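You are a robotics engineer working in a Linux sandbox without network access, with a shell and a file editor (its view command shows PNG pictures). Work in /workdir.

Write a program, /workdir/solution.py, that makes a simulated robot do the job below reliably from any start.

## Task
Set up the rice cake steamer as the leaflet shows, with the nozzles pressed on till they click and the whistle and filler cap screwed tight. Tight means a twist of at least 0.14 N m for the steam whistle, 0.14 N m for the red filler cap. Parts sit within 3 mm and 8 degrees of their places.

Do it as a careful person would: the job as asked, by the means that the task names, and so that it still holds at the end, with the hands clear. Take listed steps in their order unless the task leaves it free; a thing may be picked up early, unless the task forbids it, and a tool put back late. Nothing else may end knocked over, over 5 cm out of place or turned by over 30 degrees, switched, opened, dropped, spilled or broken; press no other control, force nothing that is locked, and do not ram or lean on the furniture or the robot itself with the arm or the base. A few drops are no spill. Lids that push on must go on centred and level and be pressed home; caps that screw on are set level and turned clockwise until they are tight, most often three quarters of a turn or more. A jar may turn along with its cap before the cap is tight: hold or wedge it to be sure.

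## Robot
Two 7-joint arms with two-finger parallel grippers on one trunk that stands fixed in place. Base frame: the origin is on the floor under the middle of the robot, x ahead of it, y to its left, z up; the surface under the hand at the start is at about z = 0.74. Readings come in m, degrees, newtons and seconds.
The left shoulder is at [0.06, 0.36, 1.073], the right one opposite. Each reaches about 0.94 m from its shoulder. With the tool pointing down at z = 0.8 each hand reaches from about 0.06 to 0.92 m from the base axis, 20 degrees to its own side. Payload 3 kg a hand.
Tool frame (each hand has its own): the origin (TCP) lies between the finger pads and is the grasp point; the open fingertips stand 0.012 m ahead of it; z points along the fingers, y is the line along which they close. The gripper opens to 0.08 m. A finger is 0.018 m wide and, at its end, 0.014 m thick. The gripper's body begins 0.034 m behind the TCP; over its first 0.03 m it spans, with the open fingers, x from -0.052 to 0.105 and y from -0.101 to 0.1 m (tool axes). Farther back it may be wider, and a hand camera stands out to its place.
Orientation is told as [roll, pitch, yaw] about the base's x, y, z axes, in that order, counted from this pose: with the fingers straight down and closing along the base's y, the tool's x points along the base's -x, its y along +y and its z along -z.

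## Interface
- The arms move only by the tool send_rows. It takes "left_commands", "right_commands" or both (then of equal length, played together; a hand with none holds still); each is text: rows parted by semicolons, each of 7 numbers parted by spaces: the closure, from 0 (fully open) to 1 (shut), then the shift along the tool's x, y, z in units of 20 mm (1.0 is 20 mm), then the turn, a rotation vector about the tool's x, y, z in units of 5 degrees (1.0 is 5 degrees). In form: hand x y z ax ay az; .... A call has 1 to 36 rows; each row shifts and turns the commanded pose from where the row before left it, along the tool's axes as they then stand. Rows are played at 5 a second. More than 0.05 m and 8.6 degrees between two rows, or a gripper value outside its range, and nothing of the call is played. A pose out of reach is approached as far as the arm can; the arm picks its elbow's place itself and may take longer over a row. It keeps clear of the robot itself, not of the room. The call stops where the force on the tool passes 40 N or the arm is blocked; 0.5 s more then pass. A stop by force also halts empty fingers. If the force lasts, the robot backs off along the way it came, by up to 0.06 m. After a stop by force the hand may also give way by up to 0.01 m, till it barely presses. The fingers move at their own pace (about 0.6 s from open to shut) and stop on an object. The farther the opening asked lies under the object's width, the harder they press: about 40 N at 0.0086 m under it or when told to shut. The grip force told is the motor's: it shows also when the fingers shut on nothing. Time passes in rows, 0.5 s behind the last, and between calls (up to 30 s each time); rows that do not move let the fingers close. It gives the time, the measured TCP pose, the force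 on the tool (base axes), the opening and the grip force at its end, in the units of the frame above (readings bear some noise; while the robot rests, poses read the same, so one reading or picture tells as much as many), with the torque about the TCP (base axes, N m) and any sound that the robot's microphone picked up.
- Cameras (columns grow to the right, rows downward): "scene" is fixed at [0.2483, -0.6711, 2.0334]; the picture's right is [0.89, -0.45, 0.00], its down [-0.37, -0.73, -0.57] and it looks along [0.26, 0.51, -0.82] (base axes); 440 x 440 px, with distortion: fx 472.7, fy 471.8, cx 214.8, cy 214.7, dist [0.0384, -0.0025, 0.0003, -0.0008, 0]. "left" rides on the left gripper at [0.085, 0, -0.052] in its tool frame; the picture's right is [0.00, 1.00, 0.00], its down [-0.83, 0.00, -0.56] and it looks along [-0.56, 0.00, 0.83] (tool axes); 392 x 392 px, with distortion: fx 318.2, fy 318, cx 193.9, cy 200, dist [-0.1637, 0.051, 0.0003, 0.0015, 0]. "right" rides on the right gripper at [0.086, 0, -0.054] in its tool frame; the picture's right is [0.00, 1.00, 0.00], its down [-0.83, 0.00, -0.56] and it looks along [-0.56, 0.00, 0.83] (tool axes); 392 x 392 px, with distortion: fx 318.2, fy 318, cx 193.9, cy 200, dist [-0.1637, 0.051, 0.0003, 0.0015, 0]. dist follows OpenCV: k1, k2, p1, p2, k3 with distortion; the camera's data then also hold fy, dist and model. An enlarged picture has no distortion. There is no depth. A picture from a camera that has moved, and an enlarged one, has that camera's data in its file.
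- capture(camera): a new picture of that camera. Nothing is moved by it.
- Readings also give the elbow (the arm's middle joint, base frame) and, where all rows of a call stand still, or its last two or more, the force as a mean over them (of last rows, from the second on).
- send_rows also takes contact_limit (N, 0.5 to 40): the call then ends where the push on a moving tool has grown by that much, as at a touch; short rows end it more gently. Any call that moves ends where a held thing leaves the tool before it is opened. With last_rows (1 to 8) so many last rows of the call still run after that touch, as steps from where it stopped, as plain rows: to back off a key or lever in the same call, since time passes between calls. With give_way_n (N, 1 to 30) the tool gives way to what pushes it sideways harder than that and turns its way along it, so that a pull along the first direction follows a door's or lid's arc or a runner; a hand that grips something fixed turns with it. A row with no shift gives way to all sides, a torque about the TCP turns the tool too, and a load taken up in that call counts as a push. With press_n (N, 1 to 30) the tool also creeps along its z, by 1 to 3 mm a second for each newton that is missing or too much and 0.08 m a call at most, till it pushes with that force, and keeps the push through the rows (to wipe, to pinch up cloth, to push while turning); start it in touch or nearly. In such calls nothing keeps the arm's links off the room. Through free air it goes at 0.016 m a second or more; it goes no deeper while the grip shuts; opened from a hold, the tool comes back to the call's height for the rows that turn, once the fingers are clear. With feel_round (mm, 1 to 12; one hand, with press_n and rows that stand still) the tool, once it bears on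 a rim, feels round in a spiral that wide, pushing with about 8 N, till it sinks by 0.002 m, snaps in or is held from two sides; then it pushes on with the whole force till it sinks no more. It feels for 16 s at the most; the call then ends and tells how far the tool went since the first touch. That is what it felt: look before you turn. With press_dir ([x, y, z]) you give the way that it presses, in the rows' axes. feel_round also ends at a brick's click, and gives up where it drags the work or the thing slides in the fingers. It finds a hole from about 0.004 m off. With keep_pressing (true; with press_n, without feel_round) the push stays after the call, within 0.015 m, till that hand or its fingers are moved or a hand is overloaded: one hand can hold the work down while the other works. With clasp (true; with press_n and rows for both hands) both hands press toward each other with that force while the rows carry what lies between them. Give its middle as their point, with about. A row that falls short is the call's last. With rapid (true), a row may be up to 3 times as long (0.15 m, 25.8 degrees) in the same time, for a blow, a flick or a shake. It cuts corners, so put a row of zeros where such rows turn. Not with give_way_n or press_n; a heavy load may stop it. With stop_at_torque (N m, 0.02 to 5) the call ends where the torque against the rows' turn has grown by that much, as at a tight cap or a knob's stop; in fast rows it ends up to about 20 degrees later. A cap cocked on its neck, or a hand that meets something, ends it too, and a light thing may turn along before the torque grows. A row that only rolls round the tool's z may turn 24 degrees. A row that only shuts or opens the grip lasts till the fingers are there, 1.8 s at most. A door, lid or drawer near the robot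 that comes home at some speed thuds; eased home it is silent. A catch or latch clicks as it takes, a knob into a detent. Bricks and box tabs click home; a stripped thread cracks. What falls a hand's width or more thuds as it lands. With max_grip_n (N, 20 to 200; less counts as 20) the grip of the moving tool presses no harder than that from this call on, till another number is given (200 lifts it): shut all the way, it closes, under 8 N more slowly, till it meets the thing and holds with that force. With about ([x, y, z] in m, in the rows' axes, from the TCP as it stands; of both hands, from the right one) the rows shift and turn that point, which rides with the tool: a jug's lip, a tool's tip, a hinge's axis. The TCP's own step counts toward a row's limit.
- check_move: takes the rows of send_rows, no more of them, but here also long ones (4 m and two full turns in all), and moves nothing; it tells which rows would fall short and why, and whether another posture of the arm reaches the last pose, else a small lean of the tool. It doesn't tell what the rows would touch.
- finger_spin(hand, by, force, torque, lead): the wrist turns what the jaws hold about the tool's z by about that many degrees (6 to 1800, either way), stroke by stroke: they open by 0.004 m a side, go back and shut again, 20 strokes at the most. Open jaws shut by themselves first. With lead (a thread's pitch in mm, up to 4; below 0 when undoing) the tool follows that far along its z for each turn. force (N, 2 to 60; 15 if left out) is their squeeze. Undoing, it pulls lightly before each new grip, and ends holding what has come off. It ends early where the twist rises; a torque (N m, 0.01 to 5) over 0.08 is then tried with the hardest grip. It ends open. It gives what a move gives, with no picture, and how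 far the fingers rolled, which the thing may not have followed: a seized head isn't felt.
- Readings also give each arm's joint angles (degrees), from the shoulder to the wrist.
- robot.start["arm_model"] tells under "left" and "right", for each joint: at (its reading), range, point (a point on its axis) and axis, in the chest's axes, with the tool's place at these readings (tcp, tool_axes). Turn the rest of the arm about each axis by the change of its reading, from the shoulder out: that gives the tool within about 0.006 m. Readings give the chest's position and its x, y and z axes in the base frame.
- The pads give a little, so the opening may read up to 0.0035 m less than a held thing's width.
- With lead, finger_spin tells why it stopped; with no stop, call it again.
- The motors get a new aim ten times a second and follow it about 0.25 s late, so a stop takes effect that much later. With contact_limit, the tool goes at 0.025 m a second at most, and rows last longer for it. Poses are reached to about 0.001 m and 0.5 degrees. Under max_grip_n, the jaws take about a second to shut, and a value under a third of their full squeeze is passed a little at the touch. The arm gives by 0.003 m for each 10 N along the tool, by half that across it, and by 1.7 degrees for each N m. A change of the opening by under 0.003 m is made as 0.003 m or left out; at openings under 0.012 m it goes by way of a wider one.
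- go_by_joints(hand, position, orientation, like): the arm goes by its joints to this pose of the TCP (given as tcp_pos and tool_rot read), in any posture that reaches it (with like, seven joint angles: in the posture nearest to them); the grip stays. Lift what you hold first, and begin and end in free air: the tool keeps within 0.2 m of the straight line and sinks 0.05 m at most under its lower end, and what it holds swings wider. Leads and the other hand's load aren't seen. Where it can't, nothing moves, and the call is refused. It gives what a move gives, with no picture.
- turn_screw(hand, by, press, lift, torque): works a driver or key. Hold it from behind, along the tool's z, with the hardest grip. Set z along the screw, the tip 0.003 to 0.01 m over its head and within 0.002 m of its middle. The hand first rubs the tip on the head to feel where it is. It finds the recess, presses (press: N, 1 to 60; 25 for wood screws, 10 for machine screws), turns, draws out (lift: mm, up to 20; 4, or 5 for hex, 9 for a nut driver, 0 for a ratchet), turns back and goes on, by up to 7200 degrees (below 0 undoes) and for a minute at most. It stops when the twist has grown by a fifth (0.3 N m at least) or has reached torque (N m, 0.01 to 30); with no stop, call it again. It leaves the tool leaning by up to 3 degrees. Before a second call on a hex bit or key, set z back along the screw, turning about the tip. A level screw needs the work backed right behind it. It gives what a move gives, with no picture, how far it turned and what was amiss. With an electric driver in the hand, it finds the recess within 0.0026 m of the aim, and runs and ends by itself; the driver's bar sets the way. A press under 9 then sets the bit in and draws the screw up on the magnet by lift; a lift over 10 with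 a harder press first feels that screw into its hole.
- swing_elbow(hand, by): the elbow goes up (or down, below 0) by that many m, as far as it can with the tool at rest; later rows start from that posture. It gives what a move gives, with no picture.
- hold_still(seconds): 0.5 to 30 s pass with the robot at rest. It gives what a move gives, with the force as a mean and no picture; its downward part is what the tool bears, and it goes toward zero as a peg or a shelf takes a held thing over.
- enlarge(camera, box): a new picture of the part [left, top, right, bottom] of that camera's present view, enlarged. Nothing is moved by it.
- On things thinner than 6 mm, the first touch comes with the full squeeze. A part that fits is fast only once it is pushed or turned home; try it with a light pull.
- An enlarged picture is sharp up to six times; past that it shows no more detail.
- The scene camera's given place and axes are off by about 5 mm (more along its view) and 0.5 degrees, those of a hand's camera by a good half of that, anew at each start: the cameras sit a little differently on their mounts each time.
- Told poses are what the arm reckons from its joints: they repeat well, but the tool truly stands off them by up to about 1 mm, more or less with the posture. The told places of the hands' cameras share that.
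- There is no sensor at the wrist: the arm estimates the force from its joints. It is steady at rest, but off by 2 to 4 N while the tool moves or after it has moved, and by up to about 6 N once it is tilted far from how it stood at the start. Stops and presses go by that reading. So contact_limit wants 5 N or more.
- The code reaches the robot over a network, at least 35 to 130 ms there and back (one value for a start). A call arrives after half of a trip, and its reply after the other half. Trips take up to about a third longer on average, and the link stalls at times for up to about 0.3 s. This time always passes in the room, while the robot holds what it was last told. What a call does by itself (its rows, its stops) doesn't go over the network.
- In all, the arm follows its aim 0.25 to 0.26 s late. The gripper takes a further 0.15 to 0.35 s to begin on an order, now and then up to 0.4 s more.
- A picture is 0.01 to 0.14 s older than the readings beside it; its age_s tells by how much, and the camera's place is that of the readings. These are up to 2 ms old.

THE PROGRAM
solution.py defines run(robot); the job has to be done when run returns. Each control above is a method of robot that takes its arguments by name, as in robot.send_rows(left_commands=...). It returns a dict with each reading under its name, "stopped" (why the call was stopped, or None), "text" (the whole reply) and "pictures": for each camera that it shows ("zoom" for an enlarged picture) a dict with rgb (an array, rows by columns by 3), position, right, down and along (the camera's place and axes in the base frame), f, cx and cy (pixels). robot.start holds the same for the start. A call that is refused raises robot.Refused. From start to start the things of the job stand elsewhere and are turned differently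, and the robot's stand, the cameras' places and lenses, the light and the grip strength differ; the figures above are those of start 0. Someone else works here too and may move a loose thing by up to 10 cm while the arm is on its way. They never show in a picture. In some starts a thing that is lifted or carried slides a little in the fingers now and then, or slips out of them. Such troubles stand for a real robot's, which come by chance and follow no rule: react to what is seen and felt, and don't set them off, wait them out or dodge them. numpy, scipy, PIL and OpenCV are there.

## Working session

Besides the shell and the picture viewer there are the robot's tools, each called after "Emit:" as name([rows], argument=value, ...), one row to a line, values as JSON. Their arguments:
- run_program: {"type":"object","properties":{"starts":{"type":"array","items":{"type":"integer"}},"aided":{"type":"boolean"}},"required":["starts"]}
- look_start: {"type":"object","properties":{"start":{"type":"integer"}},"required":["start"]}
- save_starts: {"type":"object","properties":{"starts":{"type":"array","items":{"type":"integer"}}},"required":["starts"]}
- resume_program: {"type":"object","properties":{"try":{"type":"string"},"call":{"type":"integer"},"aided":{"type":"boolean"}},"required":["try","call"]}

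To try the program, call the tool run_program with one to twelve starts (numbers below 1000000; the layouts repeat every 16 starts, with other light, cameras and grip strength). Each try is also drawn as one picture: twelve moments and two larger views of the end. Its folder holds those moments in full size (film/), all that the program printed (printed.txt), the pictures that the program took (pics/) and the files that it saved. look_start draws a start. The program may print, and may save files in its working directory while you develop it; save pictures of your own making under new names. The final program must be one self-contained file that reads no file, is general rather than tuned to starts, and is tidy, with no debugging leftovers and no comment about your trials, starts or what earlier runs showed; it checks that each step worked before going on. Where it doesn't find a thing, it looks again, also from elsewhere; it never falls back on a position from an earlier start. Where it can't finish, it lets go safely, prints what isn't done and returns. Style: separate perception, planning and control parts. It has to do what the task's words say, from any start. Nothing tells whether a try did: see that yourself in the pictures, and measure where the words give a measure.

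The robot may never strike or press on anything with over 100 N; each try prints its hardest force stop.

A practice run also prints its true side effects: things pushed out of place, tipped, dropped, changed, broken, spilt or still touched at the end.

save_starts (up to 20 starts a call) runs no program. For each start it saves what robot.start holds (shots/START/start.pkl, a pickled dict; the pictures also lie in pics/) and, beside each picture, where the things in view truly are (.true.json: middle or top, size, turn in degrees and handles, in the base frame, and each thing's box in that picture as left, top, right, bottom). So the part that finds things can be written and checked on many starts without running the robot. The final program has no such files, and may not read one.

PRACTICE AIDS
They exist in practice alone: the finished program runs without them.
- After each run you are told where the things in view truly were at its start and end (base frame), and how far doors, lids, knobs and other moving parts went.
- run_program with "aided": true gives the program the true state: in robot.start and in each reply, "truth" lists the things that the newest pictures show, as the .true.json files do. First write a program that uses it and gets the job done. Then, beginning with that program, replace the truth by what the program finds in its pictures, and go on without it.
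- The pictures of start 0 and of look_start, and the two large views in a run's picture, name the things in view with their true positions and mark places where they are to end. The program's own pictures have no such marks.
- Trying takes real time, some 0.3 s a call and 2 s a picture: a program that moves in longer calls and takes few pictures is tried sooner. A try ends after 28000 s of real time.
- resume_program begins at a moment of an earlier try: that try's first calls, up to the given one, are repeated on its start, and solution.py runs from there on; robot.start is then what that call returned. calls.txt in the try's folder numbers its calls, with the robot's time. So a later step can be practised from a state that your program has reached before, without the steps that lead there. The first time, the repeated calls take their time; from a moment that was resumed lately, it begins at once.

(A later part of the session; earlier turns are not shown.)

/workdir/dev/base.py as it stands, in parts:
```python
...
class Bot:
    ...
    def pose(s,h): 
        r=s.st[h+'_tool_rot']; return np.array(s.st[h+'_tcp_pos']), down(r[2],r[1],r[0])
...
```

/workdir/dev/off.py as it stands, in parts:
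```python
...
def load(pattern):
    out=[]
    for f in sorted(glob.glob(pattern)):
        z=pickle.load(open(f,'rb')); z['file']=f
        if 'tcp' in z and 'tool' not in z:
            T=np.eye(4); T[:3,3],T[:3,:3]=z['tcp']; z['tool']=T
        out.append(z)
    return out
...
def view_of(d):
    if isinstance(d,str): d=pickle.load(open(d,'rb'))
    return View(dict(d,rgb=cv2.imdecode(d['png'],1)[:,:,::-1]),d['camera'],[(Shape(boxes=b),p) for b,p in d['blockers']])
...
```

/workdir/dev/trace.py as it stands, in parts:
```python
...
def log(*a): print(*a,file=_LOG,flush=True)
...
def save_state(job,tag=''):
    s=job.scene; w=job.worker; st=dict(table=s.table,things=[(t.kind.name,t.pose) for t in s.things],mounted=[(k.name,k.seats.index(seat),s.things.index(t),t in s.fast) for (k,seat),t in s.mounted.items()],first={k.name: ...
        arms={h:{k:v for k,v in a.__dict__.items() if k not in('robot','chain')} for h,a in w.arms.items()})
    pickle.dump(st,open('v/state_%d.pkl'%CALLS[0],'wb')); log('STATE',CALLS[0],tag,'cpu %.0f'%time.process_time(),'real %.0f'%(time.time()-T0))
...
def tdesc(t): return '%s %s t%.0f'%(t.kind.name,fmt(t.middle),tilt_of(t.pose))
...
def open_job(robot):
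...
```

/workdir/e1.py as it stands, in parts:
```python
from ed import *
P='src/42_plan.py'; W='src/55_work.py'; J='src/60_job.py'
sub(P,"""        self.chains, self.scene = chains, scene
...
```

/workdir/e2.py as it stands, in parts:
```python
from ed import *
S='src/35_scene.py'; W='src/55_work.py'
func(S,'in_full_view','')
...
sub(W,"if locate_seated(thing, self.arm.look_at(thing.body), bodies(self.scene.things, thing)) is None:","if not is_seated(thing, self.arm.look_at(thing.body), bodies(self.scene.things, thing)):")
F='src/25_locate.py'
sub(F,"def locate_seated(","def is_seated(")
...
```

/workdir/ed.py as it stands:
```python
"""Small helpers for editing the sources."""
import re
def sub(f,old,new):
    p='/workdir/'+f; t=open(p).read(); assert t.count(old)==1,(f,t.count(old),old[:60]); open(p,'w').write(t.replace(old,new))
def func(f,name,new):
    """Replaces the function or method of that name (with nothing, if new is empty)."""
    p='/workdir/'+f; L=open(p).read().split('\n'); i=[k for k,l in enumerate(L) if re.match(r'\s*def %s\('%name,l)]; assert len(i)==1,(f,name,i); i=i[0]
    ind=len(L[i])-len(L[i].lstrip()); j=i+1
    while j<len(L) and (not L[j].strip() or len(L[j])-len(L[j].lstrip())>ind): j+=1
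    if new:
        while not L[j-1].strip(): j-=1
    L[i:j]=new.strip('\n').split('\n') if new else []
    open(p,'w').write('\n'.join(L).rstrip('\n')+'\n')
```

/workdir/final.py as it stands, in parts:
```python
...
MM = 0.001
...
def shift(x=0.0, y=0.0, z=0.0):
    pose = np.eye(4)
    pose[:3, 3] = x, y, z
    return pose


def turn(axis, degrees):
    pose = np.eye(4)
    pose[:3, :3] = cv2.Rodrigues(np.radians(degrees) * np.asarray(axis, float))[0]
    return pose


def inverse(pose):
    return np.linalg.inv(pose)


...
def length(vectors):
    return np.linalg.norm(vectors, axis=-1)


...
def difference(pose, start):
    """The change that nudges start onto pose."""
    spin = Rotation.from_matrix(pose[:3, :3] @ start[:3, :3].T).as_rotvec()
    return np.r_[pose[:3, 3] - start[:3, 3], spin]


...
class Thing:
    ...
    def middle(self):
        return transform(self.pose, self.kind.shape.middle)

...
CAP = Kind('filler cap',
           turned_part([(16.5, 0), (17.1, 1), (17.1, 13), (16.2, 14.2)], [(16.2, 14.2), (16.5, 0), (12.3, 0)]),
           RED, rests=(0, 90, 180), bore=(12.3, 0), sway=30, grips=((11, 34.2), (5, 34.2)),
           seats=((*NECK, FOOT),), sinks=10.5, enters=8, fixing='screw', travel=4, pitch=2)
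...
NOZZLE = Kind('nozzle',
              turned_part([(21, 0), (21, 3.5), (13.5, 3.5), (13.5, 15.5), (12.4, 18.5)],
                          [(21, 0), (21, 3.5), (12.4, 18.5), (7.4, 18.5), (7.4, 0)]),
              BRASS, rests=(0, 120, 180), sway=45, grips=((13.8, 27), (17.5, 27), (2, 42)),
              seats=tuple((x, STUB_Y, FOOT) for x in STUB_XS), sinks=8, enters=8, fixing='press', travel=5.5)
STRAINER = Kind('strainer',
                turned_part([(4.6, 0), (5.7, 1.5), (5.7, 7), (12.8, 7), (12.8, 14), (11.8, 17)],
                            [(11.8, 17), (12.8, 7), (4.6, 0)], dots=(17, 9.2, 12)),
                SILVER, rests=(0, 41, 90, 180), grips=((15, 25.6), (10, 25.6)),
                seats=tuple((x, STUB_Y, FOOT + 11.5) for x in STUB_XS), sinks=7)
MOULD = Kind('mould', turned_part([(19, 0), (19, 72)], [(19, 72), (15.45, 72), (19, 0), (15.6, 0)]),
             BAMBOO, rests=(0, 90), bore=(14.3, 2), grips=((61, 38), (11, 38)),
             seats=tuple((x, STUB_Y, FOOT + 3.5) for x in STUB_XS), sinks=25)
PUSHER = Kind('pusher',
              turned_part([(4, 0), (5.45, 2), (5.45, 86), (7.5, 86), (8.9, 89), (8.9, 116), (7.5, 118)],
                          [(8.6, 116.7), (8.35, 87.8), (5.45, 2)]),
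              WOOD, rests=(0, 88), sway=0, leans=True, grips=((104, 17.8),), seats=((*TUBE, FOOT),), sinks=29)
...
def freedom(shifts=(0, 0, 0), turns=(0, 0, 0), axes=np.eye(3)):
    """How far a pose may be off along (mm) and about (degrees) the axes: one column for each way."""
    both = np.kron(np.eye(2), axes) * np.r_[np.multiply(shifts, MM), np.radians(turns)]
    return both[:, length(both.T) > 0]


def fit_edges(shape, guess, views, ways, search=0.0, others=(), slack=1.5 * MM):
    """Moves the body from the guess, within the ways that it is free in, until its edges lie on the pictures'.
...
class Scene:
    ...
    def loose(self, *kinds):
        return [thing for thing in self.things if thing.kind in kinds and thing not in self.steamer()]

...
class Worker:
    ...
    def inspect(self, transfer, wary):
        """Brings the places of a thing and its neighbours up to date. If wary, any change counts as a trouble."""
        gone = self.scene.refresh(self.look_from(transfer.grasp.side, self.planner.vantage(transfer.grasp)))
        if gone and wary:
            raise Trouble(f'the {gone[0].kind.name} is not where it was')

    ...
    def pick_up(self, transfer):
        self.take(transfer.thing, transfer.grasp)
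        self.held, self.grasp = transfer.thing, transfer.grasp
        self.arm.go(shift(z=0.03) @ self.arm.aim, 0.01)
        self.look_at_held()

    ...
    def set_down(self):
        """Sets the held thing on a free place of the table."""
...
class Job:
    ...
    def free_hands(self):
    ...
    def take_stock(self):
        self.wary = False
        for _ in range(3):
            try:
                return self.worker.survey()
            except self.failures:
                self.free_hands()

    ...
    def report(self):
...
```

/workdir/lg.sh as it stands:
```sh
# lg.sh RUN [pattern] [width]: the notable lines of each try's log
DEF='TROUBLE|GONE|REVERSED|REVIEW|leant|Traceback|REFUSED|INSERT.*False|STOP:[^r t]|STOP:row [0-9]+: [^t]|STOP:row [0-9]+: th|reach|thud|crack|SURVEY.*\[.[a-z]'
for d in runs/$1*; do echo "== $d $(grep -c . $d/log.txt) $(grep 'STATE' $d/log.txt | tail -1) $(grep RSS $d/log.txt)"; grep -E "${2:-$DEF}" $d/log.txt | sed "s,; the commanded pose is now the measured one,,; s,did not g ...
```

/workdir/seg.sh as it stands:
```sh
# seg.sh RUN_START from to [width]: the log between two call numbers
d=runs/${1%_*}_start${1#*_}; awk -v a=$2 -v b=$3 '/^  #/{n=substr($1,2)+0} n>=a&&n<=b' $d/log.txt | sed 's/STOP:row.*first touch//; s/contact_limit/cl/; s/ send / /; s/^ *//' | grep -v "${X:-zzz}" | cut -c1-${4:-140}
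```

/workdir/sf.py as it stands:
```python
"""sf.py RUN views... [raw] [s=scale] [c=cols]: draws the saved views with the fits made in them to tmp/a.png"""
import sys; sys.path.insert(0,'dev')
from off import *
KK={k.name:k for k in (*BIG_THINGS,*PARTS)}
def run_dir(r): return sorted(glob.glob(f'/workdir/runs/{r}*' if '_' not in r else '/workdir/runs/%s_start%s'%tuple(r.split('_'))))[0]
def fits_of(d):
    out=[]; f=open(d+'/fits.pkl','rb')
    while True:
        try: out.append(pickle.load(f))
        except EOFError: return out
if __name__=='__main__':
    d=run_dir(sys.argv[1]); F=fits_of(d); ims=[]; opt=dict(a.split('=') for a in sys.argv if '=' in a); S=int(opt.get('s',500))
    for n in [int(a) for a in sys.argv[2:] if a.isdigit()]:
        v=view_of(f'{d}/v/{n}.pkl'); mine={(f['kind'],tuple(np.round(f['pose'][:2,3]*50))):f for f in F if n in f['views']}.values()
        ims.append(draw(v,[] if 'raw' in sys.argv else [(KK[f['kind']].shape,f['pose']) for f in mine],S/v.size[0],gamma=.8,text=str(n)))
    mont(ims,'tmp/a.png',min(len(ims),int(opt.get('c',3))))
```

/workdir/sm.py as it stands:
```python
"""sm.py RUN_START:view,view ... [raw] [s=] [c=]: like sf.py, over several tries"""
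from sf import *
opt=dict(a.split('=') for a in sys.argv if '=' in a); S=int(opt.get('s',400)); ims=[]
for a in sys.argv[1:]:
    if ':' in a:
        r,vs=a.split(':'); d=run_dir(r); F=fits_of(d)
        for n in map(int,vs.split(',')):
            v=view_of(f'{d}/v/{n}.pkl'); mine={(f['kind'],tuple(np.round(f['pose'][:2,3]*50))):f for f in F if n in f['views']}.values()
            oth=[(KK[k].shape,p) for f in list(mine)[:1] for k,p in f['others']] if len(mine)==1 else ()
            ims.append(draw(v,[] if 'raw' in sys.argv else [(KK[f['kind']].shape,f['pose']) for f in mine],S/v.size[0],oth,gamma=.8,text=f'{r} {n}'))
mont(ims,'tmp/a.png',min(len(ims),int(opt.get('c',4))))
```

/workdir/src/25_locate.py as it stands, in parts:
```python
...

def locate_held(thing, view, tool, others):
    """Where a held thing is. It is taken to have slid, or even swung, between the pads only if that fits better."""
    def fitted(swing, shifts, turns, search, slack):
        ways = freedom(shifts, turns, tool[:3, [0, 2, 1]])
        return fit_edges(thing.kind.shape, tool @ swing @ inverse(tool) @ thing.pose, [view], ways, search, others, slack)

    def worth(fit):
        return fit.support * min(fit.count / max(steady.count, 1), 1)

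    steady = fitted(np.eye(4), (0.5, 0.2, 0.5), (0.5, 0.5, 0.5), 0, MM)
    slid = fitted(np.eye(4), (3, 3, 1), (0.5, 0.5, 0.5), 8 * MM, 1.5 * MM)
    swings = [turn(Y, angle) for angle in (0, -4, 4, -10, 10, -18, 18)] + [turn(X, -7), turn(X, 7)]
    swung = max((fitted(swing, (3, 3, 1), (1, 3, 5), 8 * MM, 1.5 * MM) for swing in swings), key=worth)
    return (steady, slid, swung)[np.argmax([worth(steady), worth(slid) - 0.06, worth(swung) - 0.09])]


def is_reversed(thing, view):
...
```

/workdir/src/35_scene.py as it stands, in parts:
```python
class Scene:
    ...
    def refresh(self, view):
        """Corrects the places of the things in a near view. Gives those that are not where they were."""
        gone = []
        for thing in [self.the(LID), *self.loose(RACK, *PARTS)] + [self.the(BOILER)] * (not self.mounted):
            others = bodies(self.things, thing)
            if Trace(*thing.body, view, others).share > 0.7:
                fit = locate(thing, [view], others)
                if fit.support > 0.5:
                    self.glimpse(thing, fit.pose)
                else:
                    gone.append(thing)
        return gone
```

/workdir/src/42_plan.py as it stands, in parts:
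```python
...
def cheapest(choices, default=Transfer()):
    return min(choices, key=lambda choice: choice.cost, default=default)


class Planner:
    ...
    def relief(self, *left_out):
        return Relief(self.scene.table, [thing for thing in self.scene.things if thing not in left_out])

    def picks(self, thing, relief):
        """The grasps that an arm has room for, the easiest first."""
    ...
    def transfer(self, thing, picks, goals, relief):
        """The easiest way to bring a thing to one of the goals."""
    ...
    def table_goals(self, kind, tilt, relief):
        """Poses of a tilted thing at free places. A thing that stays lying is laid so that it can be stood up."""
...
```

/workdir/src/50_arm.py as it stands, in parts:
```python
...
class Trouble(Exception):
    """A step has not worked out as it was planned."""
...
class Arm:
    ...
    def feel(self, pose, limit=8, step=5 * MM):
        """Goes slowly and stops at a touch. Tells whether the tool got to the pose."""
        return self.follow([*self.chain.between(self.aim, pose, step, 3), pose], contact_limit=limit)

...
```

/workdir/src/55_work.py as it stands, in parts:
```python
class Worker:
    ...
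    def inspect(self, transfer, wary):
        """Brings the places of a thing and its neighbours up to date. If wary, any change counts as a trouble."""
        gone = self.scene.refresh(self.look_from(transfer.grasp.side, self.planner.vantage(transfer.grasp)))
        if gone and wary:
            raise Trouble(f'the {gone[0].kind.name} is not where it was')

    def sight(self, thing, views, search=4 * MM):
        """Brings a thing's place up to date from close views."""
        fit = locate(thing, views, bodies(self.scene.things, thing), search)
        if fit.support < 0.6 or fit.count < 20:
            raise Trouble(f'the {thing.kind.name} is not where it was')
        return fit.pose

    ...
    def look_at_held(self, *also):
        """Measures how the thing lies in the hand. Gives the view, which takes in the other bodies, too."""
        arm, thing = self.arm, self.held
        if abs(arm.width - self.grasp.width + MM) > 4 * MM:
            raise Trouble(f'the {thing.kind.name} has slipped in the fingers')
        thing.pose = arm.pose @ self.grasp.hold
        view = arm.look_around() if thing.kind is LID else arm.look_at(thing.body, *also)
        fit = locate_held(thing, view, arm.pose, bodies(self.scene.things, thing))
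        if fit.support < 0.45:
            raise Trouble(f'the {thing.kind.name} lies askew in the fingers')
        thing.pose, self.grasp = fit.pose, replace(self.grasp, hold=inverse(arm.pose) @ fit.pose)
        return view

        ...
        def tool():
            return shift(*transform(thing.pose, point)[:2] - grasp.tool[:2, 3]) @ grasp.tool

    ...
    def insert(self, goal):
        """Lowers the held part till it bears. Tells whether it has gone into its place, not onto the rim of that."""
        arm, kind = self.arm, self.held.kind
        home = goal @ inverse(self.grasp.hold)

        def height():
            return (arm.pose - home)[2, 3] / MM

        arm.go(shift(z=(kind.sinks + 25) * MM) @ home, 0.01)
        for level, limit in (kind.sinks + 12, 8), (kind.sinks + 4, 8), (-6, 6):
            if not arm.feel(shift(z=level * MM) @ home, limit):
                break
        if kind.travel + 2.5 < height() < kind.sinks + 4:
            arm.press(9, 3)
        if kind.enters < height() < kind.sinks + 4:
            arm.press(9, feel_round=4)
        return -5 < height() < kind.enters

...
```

```bash
cd /workdir && python3 - <<'E'
from ed import *
func('src/25_locate.py','locate_held','''
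def locate_held(thing, view, tool, others):
    """Where a held thing is. It is taken to have slid, or even swung, between the pads only if that fits better."""
    def fitted(guess, shifts=(3, 3, 1), turns=(0.5, 0.5, 0.5), search=8 * MM, slack=1.5 * MM):
        ways = freedom(shifts, turns, tool[:3, [0, 2, 1]])
        return fit_edges(thing.kind.shape, guess, [view], ways, search, others, slack)

    def worth(fit):
        return fit.support * min(fit.count / max(steady.count, 1), 1)

    steady = fitted(thing.pose, (0.5, 0.2, 0.5), search=0, slack=MM)
    slid = max((fitted(shift(z=-sunk * MM) @ thing.pose) for sunk in (0, 7, 14)), key=worth)
    swings = [turn(Y, angle) for angle in (0, -4, 4, -10, 10, -18, 18)] + [turn(X, -7), turn(X, 7)]
    swung = max((fitted(tool @ swing @ inverse(tool) @ thing.pose, turns=(1, 3, 5)) for swing in swings), key=worth)
    return (steady, slid, swung)[np.argmax([worth(steady), worth(slid) - 0.06, worth(swung) - 0.09])]
''')
sub('src/35_scene.py',"""                if fit.support > 0.5:
                    self.glimpse""","""                if fit.support > 0.35:
                    self.glimpse""")
sub('src/55_work.py',"if fit.support < 0.6 or fit.count < 20","if fit.support < 0.5 or fit.count < 20")
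sub('src/55_work.py',"""        for level, limit in (kind.sinks + 12, 8), (kind.sinks + 4, 8), (-6, 6):
            if not arm.feel(shift(z=level * MM) @ home, limit):""","""        for level, limit, step in (kind.sinks + 12, 8, 5), (kind.sinks + 4, 8, 5), (-6, 6, 3):
            if not arm.feel(shift(z=level * MM) @ home, limit, step * MM):""")
sub('src/55_work.py',"""        gone = self.scene.refresh(""","""        self.venture = transfer.grasp.tool
        gone = self.scene.refresh(""")
E
cat > t26.py <<'E'
from sf import *
for d in sorted(glob.glob('runs/018*'))[int(sys.argv[1])::2]:
    for f in fits_of(d):
        if f['fn']=='locate_held' and (f['support']<.8 or f['kind'] in('pusher','mould','whistle')):
            z=pickle.load(open(f"{d}/v/{f['views'][0]}.pkl",'rb')); v=view_of(z); t=Thing(KK[f['kind']],f['guess'])
            r=locate_held(t,v,z['tool'],[(KK[k].shape,p) for k,p in f['others']]); m=shift(*t.kind.shape.middle); T=inverse(z['tool'])
            df=difference(T@r.pose@m,T@f['pose']@m)*[1e3,1e3,1e3,57,57,57]
            if abs(df).max()>.4: print(d[-2:],f['kind'],f['views'],'%.2f -> %.2f'%(f['support'],r.support),np.round(df,1),flush=True)
E
export OMP_NUM_THREADS=1 OPENBLAS_NUM_THREADS=1; python3 t26.py 0 > tmp/o1 & python3 t26.py 1 > tmp/o2; wait; cat tmp/o1 tmp/o2
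```

```text
41 pusher [155] 0.51 -> 0.77 [-0.7 -0.3 17.2  0.8  0.4  0. ]
41 pusher [156] 0.53 -> 0.81 [ 0.3 -0.4 15.4  0.  -0.6 -0. ]
41 pusher [157] 0.52 -> 0.84 [-1.9 -0.5 16.4 -0.  -0.6 -0. ]
41 pusher [158] 0.68 -> 0.79 [ 1.4 -0.2  4.2  0.5  8.1  1.4]
```

```bash
cd /workdir && cat build.py && cat > dev/arrange.py <<'E'
def lay(job,thing,tilts):
    w,pl=job.worker,job.planner
    def plan(picks): 
        r=pl.relief(thing); return cheapest(pl.transfer(thing,picks,pl.table_goals(thing.kind,s*t,r),r) for t in tilts for s in (-1,1))
    for look in 1,0:
        tr=plan(pl.picks(thing,pl.relief(thing)))
        if not tr.thing: raise Trouble('arrange: no plan')
        if look: w.inspect(tr,False)
    log('ARRANGE',tdesc(thing),tilts)
    w.pick_up(tr); pl.laying_down=lambda t,g:plan([g])
    try: w.set_down()
    finally: del pl.laying_down
def run(robot):
    cv2.setNumThreads(1); job=open_job(robot); job.take_stock(); sc=job.scene
    rng=np.random.default_rng(int(robot.start['pictures']['scene']['rgb'].sum())); odd=int(rng.integers(2)); log('VARIANT',odd)
    wishes=[(CAP,[(82,90),(172,180)]),(MOULD,[(90,),(180,172)]),(NOZZLE,[(112,120,104)]),(STRAINER,[(82,90),(172,180)])] if odd else [(CAP,[(82,90)]),(MOULD,[(90,)]),(NOZZLE,[(112,120,104),(180,172)]),(STRAINER,[(41,)]),(PUSHER,[(88,)])]
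    for kind,stages in wishes:
        try:
            t=min(sc.loose(kind),key=lambda t:length(t.middle[:2]-(.45,0)))
            for tilts in stages: lay(job,t,tilts)
        except job.failures as e:
            log('TROUBLE arranging',e); job.free_hands(); job.take_stock()
    log('ARRANGED'); job.run(); job.report(); save_state(job,'end')
E
python3 build.py trace arrange && python3 -c "import solution"
```

```text
"""build.py [dev modules...]: joins src/*.py into solution.py; dev modules are appended for practice runs."""
import glob,sys
text='\n\n'.join(open(f).read() for f in sorted(glob.glob('/workdir/src/*.py')))
open('/workdir/final.py','w').write(text)
for m in sys.argv[1:]: text+='\n\n'+open(f'/workdir/dev/{m}.py').read()
open('/workdir/solution.py','w').write(text); compile(text,'solution.py','exec'); print(len(text.split('\n')),'lines')
2201 lines
```

Emit:
run_program(starts=[32,34,36,45], aided=true)

```text
start 32: the program ran to its end; ended at 1338 s after 936 calls; force stops 0; side effects: none; picture: runs/019_start32/film.png
truly, at the start (base frame, m): steamer boiler middle [0.535, 0.176, 0.782], turned -2.0 degrees; steamer lid middle [0.755, 0.415, 0.76], turned -90.0 degrees; cake strainer middle [0.495, -0.131, 0.748], turned -65.0 degrees; bamboo mould middle [0.811, -0.265, 0.776], turned -147.0 degrees; cake strainer middle [0.592, -0.286, 0.748], turned 9.0 degrees; bamboo mould middle [0.456, -0.299, 0.776], turned -53.0 degrees; cake strainer middle [0.591, 0.013, 0.748], turned -149.0 degrees; bamboo mould middle [0.442, -0.379, 0.776], turned -153.0 degrees; cake strainer middle [0.59, -0.338, 0.748], turned 70.0 degrees; bamboo mould middle [0.743, -0.235, 0.776], turned -5.0 degrees; cake pusher middle [0.653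, -0.283, 0.803], turned -93.0 degrees; steam nozzle middle [0.572, 0.414, 0.749], turned -160.0 degrees; steam nozzle middle [0.783, 0.63, 0.749], turned 122.0 degrees; steam nozzle middle [0.641, 0.516, 0.749], turned 113.0 degrees; steam nozzle middle [0.499, 0.581, 0.749], turned -122.0 degrees; steam whistle middle [0.75, -0.132, 0.75], turned 114.0 degrees
truly, at the end (base frame, m): steamer boiler middle [0.535, 0.175, 0.782], turned -2.0 degrees; steamer lid middle [0.534, 0.175, 0.837], turned 178.0 degrees; cake strainer middle [0.624, 0.204, 0.848], turned -2.0 degrees; cake pusher middle [0.425, 0.143, 0.887], turned 18.0 degrees; steam nozzle middle [0.565, 0.206, 0.837], turned 109.0 degrees; steam nozzle middle [0.625, 0.204, 0.837], turned 63.0 degrees; red filler cap middle [0.623, 0.139, 0.835], turned 23.0 degrees
Trouble with the pusher: the pusher does not sit where it should.
The steamer is set up.

start 34: the program ran to its end; ended at 1292 s after 937 calls; force stops 1, the hardest at 40 N; side effects: none; picture: runs/019_start34/film.png
truly, at the start (base frame, m): steamer boiler middle [0.585, 0.186, 0.782], turned 92.0 degrees; steamer lid middle [0.699, 0.574, 0.76], turned 149.0 degrees; cake strainer middle [0.839, -0.309, 0.748], turned -36.0 degrees; bamboo mould middle [0.75, 0.043, 0.776], turned -86.0 degrees; cake strainer middle [0.565, -0.228, 0.748], turned -171.0 degrees; bamboo mould middle [0.715, -0.31, 0.776], turned -92.0 degrees; cake strainer middle [0.73, 0.099, 0.748], turned 30.0 degrees; bamboo mould middle [0.397, 0.044, 0.776], turned 115.0 degrees; cake strainer middle [0.488, -0.07, 0.748], turned 27.0 degrees; bamboo mould middle [0.915, -0.277, 0.776], turned -28.0 degrees; cake pusher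 middle [0.608, -0.23, 0.803], turned -83.0 degrees; steam nozzle middle [0.344, 0.247, 0.749], turned -27.0 degrees; steam nozzle middle [0.718, 0.295, 0.749], turned 27.0 degrees; steam nozzle middle [0.498, 0.387, 0.749], turned 84.0 degrees; steam nozzle middle [0.436, 0.252, 0.749], turned 39.0 degrees; steam whistle middle [0.66, -0.145, 0.75], turned -47.0 degrees
truly, at the end (base frame, m): steamer boiler middle [0.585, 0.187, 0.782], turned 92.0 degrees; steamer lid middle [0.584, 0.186, 0.837], turned 92.0 degrees; bamboo mould middle [0.617, 0.156, 0.868], turned -30.0 degrees; cake strainer middle [0.617, 0.156, 0.848], turned 99.0 degrees; cake pusher middle [0.545, 0.293, 0.887], turned 136.0 degrees; steam nozzle middle [0.615, 0.217, 0.838], turned -152.0 degrees; steam whistle middle [0.548, 0.239, 0.858], turned -179.0 degrees; red filler cap middle [0.555, 0.094, 0.835], turned -137.0 degrees
Trouble with the pusher: the left arm does not reach where it was sent.
The steamer is set up.

start 36: the program ran to its end; ended at 1410 s after 962 calls; force stops 0; side effects: none; picture: runs/019_start36/film.png
truly, at the start (base frame, m): steamer boiler middle [0.519, -0.042, 0.782], turned 158.0 degrees; steamer lid middle [0.845, 0.401, 0.76], turned -65.0 degrees; cake strainer middle [0.628, -0.512, 0.748], turned -72.0 degrees; bamboo mould middle [0.753, -0.116, 0.776], turned -172.0 degrees; cake strainer middle [0.731, -0.424, 0.748], turned -89.0 degrees; bamboo mould middle [0.554, -0.41, 0.776], turned -59.0 degrees; cake strainer middle [0.853, -0.298, 0.748], turned -95.0 degrees; bamboo mould middle [0.762, -0.479, 0.776], turned -153.0 degrees; cake strainer middle [0.746, -0.202, 0.748], turned 6.0 degrees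; bamboo mould middle [0.531, -0.274, 0.776], turned -80.0 degrees; cake pusher middle [0.654, -0.408, 0.803], turned -94.0 degrees; steam nozzle middle [0.797, 0.023, 0.749], turned -29.0 degrees; steam nozzle middle [0.67, 0.226, 0.749], turned -175.0 degrees; steam nozzle middle [0.41, 0.291, 0.749], turned 46.0 degrees; steam whistle middle [0.465, -0.192, 0.75], turned -177.0 degrees; red filler cap middle [0.369, -0.333, 0.747], turned 135.0 degrees
truly, at the end (base frame, m): steamer boiler middle [0.519, -0.042, 0.782], turned 158.0 degrees; steamer lid middle [0.518, -0.042, 0.837], turned -22.0 degrees; bamboo mould middle [0.477, -0.06, 0.868], turned 41.0 degrees; bamboo mould middle [0.533, -0.083, 0.868], turned 174.0 degrees; cake strainer middle [0.533, -0.083, 0.848], turned 63.0 degrees; bamboo mould middle [0.422, -0.037, 0.868], turned -39.0 degrees; cake strainer middle [0.589, -0.105, 0.848], turned 65.0 degrees; bamboo mould middle [0.589, -0.105, 0.868], turned 131.0 degrees; cake pusher middle [0.632, -0.05, 0.887], turned 152.0 degrees; steam nozzle middle [0.589, -0.106, 0.837], turned -111.0 degrees; steam nozzle middle [0.423, -0.037, 0.837], turned -136.0 degrees; steam nozzle middle [0.478, -0.06, 0.838], turned -16.0 degrees; steam nozzle middle [0.534, -0.083, 0.837], turned -51.0 degrees; steam whistle middle [0.582, -0.032, 0.858], turned -94.0 degrees; red filler cap middle [0.447, 0.023, 0.835], turned -68.0 degrees
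The steamer is set up.

start 45: the program ran to its end; ended at 2189 s after 1469 calls; force stops 0; side effects: none; picture: runs/019_start45/film.png
truly, at the start (base frame, m): steamer boiler middle [0.622, -0.014, 0.782], turned -5.0 degrees; steamer lid middle [0.858, 0.34, 0.76], turned -177.0 degrees; cake strainer middle [0.883, -0.369, 0.748], turned 112.0 degrees; bamboo mould middle [0.576, -0.235, 0.776], turned -126.0 degrees; cake strainer middle [0.928, -0.301, 0.748], turned 167.0 degrees; bamboo mould middle [0.776, -0.417, 0.776], turned 173.0 degrees; cake strainer middle [0.522, -0.335, 0.748], turned 119.0 degrees; bamboo mould middle [0.584, -0.428, 0.776], turned -5.0 degrees; cake strainer middle [0.78, -0.487, 0.748], turned 165.0 degrees; bamboo mould middle [0.538, -0.535, 0.776], turned 144.0 degrees; cake pusher middle [0.687, -0.422, 0.803], turned -94.0 degrees; steam nozzle middle [0.628, 0.43, 0.749], turned 87.0 degrees; steam nozzle middle [0.568, 0.185, 0.749], turned -84.0 degrees; steam nozzle middle [0.711, 0.461, 0.749], turned 24.0 degrees; steam nozzle middle [0.528, 0.42, 0.749], turned -63.0 degrees; steam whistle middle [0.856, -0.217, 0.75], turned -99.0 degrees
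truly, at the end (base frame, m): steamer boiler middle [0.624, -0.013, 0.782], turned -5.0 degrees; steamer lid middle [0.625, -0.013, 0.837], turned 175.0 degrees; bamboo mould middle [0.537, 0.028, 0.868], turned -4.0 degrees; bamboo mould middle [0.597, 0.022, 0.868], turned 65.0 degrees; cake pusher middle [0.513, -0.038, 0.887], turned 112.0 degrees; steam nozzle middle [0.717, 0.011, 0.837], turned -54.0 degrees; steam nozzle middle [0.598, 0.022, 0.837], turned -147.0 degrees; steam nozzle middle [0.657, 0.017, 0.837], turned 42.0 degrees; steam whistle middle [0.567, -0.041, 0.858], turned -64.0 degrees; red filler cap middle [0.711, -0.054, 0.835], turned -173.0 degrees
Trouble with the filler cap: the left arm did not get through (stopped in row 20 (left hand): the held thing left the tool; the commanded pose is now the measured one).
Trouble with the whistle: no hand can get at the whistle.
Trouble with the whistle: the whistle is not where it was.
Trouble with the pusher: the pusher does not sit where it should.
The steamer is set up.
```

```bash
cd /workdir; N=30 bash lg.sh 019 'VARIANT|ARRANGE |TROUBLE|GONE|REVERSED|REVIEW|leant|REFUSED|INSERT.*False|passed its|reach|thud|SURVEY.*\[.[a-z]|PLAN.* t([1-9][0-9]+) |seated check.*False' 150 | grep -v "PLAN whistle.*mount"
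```

```text
== runs/019_start32 769 STATE 936 end cpu 163 real 1403 
VARIANT 0
ARRANGE filler cap [729.0 -393.8 747.1] t0 (82, 90)
ARRANGE mould [456.2 -299.4 776.0] t0 (90,)
REVERSED mould [455.9 -299.9 776.1] t0 15
TROUBLE arranging the mould is the other way round
TROUBLE arranging arrange: no plan
ARRANGE strainer [495.6 -130.9 748.5] t0 (41,)
ARRANGE pusher [653.0 -283.2 803.0] t0 (88,)
PLAN filler cap [379.9 -70.0 757.1] t90 set down right lean38 op43 c4.7/16.6
PLAN strainer [500.5 -60.4 749.6] t41 mount right lean26 op35 c3.6/6.3
PLAN pusher [437.9 -173.1 747.8] t88 mount right lean38 op27 c4.6/10.1
    seated check_seat False pusher [157] s0.81 n150 [2.0 -1.0 0.5](-1.4 -2.3 0.0)
TROUBLE do the pusher does not sit where it should
== runs/019_start34 714 STATE 937 end cpu 174 real 1368 
VARIANT 1
ARRANGE filler cap [709.5 -32.0 747.1] t0 (82, 90)
TROUBLE arranging the filler cap is not where it was
SURVEY 11 18 missing [] changed ['filler cap [760.8 -111.6 747.1] t0']
ARRANGE mould [395.9 44.5 776.1] t0 (90,)
REVERSED mould [396.9 44.1 776.0] t0 20
TROUBLE arranging the mould is the other way round
TROUBLE arranging arrange: no plan
SURVEY 29 36 missing [] changed ['whistle [638.5 -155.1 770.0] t0']
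ARRANGE strainer [487.9 -70.1 748.5] t0 (82, 90)
TROUBLE arranging arrange: no plan
SURVEY 42 49 missing [] changed ['whistle [659.8 -145.2 750.3] t96']
  #611 t812 send l n10 press_n=30 [615.6 278.9 844.7] [0.1, -0.1, 32.2] F [-1.0, 0.3, -0.2] w26.3/33 STOP:row 4: the force on the tool passed its limi
PLAN strainer [453.2 -99.1 752.8] t90 mount left lean26 op35 c3.6/10.5
  #833 t1177 send l n33 [602.5 -216.8 1014.9] [-0.2, 0.1, 131.2] F [0.5, 1.0, -0.7] w47.7/0  left hand out of reach, approached as far as the arm can:
TROUBLE do the left arm does not reach where it was sent
  #834 t1178 send l n5 [601.4 -216.3 1021.3] [-0.2, 0.1, 131.3] F [-0.1, -0.8, -1.2] w47.7/0  left hand out of reach, approached as far as the arm can
== runs/019_start36 819 STATE 962 end cpu 214 real 1564 
VARIANT 0
ARRANGE filler cap [369.2 -332.9 747.1] t0 (82, 90)
ARRANGE mould [531.1 -274.8 776.1] t0 (90,)
TROUBLE arranging arrange: no plan
SURVEY 19 26 missing [] changed ['mould [388.9 -296.2 759.0] t90']
ARRANGE strainer [745.8 -202.8 748.5] t0 (41,)
ARRANGE pusher [653.0 -404.0 802.5] t5 (88,)
TROUBLE arranging there is no place to set the pusher down
SURVEY 37 44 missing [] changed ['pusher [592.1 111.3 747.8] t88']
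PLAN filler cap [349.3 161.2 757.1] t90 set down right lean26 op43 c3.6/16.5
REVERSED filler cap [349.2 161.8 748.0] t0 68
PLAN filler cap [349.7 161.9 747.2] t180 set down right lean54 op43 c7.0/28.1
PLAN filler cap [338.2 164.9 757.1] t90 set down right lean0 op43 c1.4/16.9
PLAN whistle [465.5 -191.7 750.3] t96 set down left lean15 op36 c5.5/20.9
PLAN strainer [489.3 181.3 749.5] t41 mount right lean8 op35 c2.2/6.3
PLAN mould [389.5 -297.7 759.0] t90 set down right lean54 op47 c6.0/16.4
PLAN pusher [592.2 111.3 748.3] t87 mount left lean15 op72 c10.2/17.6
== runs/019_start45 1100 STATE 1469 end cpu 426 real 2487 
VARIANT 1
ARRANGE filler cap [764.1 -139.9 747.1] t0 (82, 90)
ARRANGE filler cap [381.3 -150.5 757.1] t90 (172, 180)
TROUBLE arranging there is no place to set the filler cap down
ARRANGE mould [575.3 -234.7 776.1] t0 (90,)
ARRANGE mould [520.0 -200.0 759.0] t90 (180, 172)
TROUBLE arranging the mould is not where it was
SURVEY 34 41 missing [] changed ['mould [536.4 -190.0 759.0] t90', 'pusher [688.0 -422.4 799.0] t0']
TROUBLE arranging arrange: no plan
ARRANGE strainer [521.4 -335.2 748.5] t0 (82, 90)
TROUBLE arranging arrange: no plan
PLAN filler cap [380.9 -149.6 757.2] t91 set down left lean8 op43 c2.1/16.9
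REVERSED filler cap [380.8 -149.8 755.9] t91 81
PLAN filler cap [381.3 -149.6 757.2] t89 set down left lean0 op43 c1.4/16.8
TROUBLE do the left arm did not get through (stopped in row 20 (left hand): the held thing left the tool)
SURVEY 86 93 missing [] changed ['whistle [661.8 -432.6 750.3] t96', 'filler cap [378.2 -91.7 747.1] t0']
TROUBLE do no hand can get at the whistle
SURVEY 112 119 missing [] changed ['whistle [661.9 -414.9 750.3] t96']
TROUBLE do the whistle is not where it was
SURVEY 139 146 missing ['rack'] changed ['whistle [854.9 -217.0 750.3] t96']
SURVEY 139 161 missing [] changed ['rack [936.1 -70.5 752.0] t0']
PLAN strainer [370.4 196.9 752.8] t90 mount right lean26 op35 c3.6/10.4
PLAN mould [536.0 -190.0 759.1] t90 set down right lean0 op47 c1.6/18.6
PLAN mould [410.3 168.5 759.2] t90 set down right lean38 op47 c4.7/16.4
REVERSED mould [530.0 -190.8 776.0] t0 252
PLAN mould [529.4 -190.4 776.0] t180 set down right lean38 op47 c5.6/26.9
PLAN mould [409.8 170.1 759.2] t90 set down right lean16 op47 c2.8/16.4
PLAN pusher [389.3 -290.3 747.9] t88 mount right lean46 op27 c5.3/10.2
```

```bash
cd /workdir && grep "#833 " runs/019_start34/log.txt | cut -c90-400; bash seg.sh 019_34 825 833 170 | tail -5; grep -A3 "PLAN mould \[45[56]" runs/019_start32/log.txt | grep -v "#"; python3 sm.py 019_32:15 019_34:20 019_45:252,81 019_36:68 raw s=450 c=3
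```

```text
/0  left hand out of reach, approached as far as the arm can: row 31 (row 31: the arm is stretched; short by 0.004 m and 1.0 degrees) stops so far: 1, the hardest at 40 N
STATE 830 pusher 0 cpu 162 real 1235
#831 t1169 r n19 [359.2 -400.1 1168.5] [0.2, 10.0, 0.1] F [1.3, 0.7, -0.7] w47.5/0  stops so far: 1, the hardest at 40 N
#832 t1170 go_b r n1 [359.5 -399.7 1168.5] [0.2, 10.0, 0.1] F [1.0, 0.4, -0.9] w47.5/0  stops so far: 1, the hardest at 40 N from [ -4 -40  -1 139  -2  90  -5] to [ -6 -4
#833 t1177 l n33 [602.5 -216.8 1014.9] [-0.2, 0.1, 131.2] F [0.5, 1.0, -0.7] w47.7/0  left hand out of reach, approached as far as the arm can: row 31 (row 31: the arm is
TROUBLE do the left arm does not reach where it was sent
PLAN mould [455.8 -300.0 776.1] t0 mount right lean0 op47 c2.3/3.8
    locate mould [141] s0.99 n332 [0.3 0.5 -0.6](0.2 0.3 -0.3)
```

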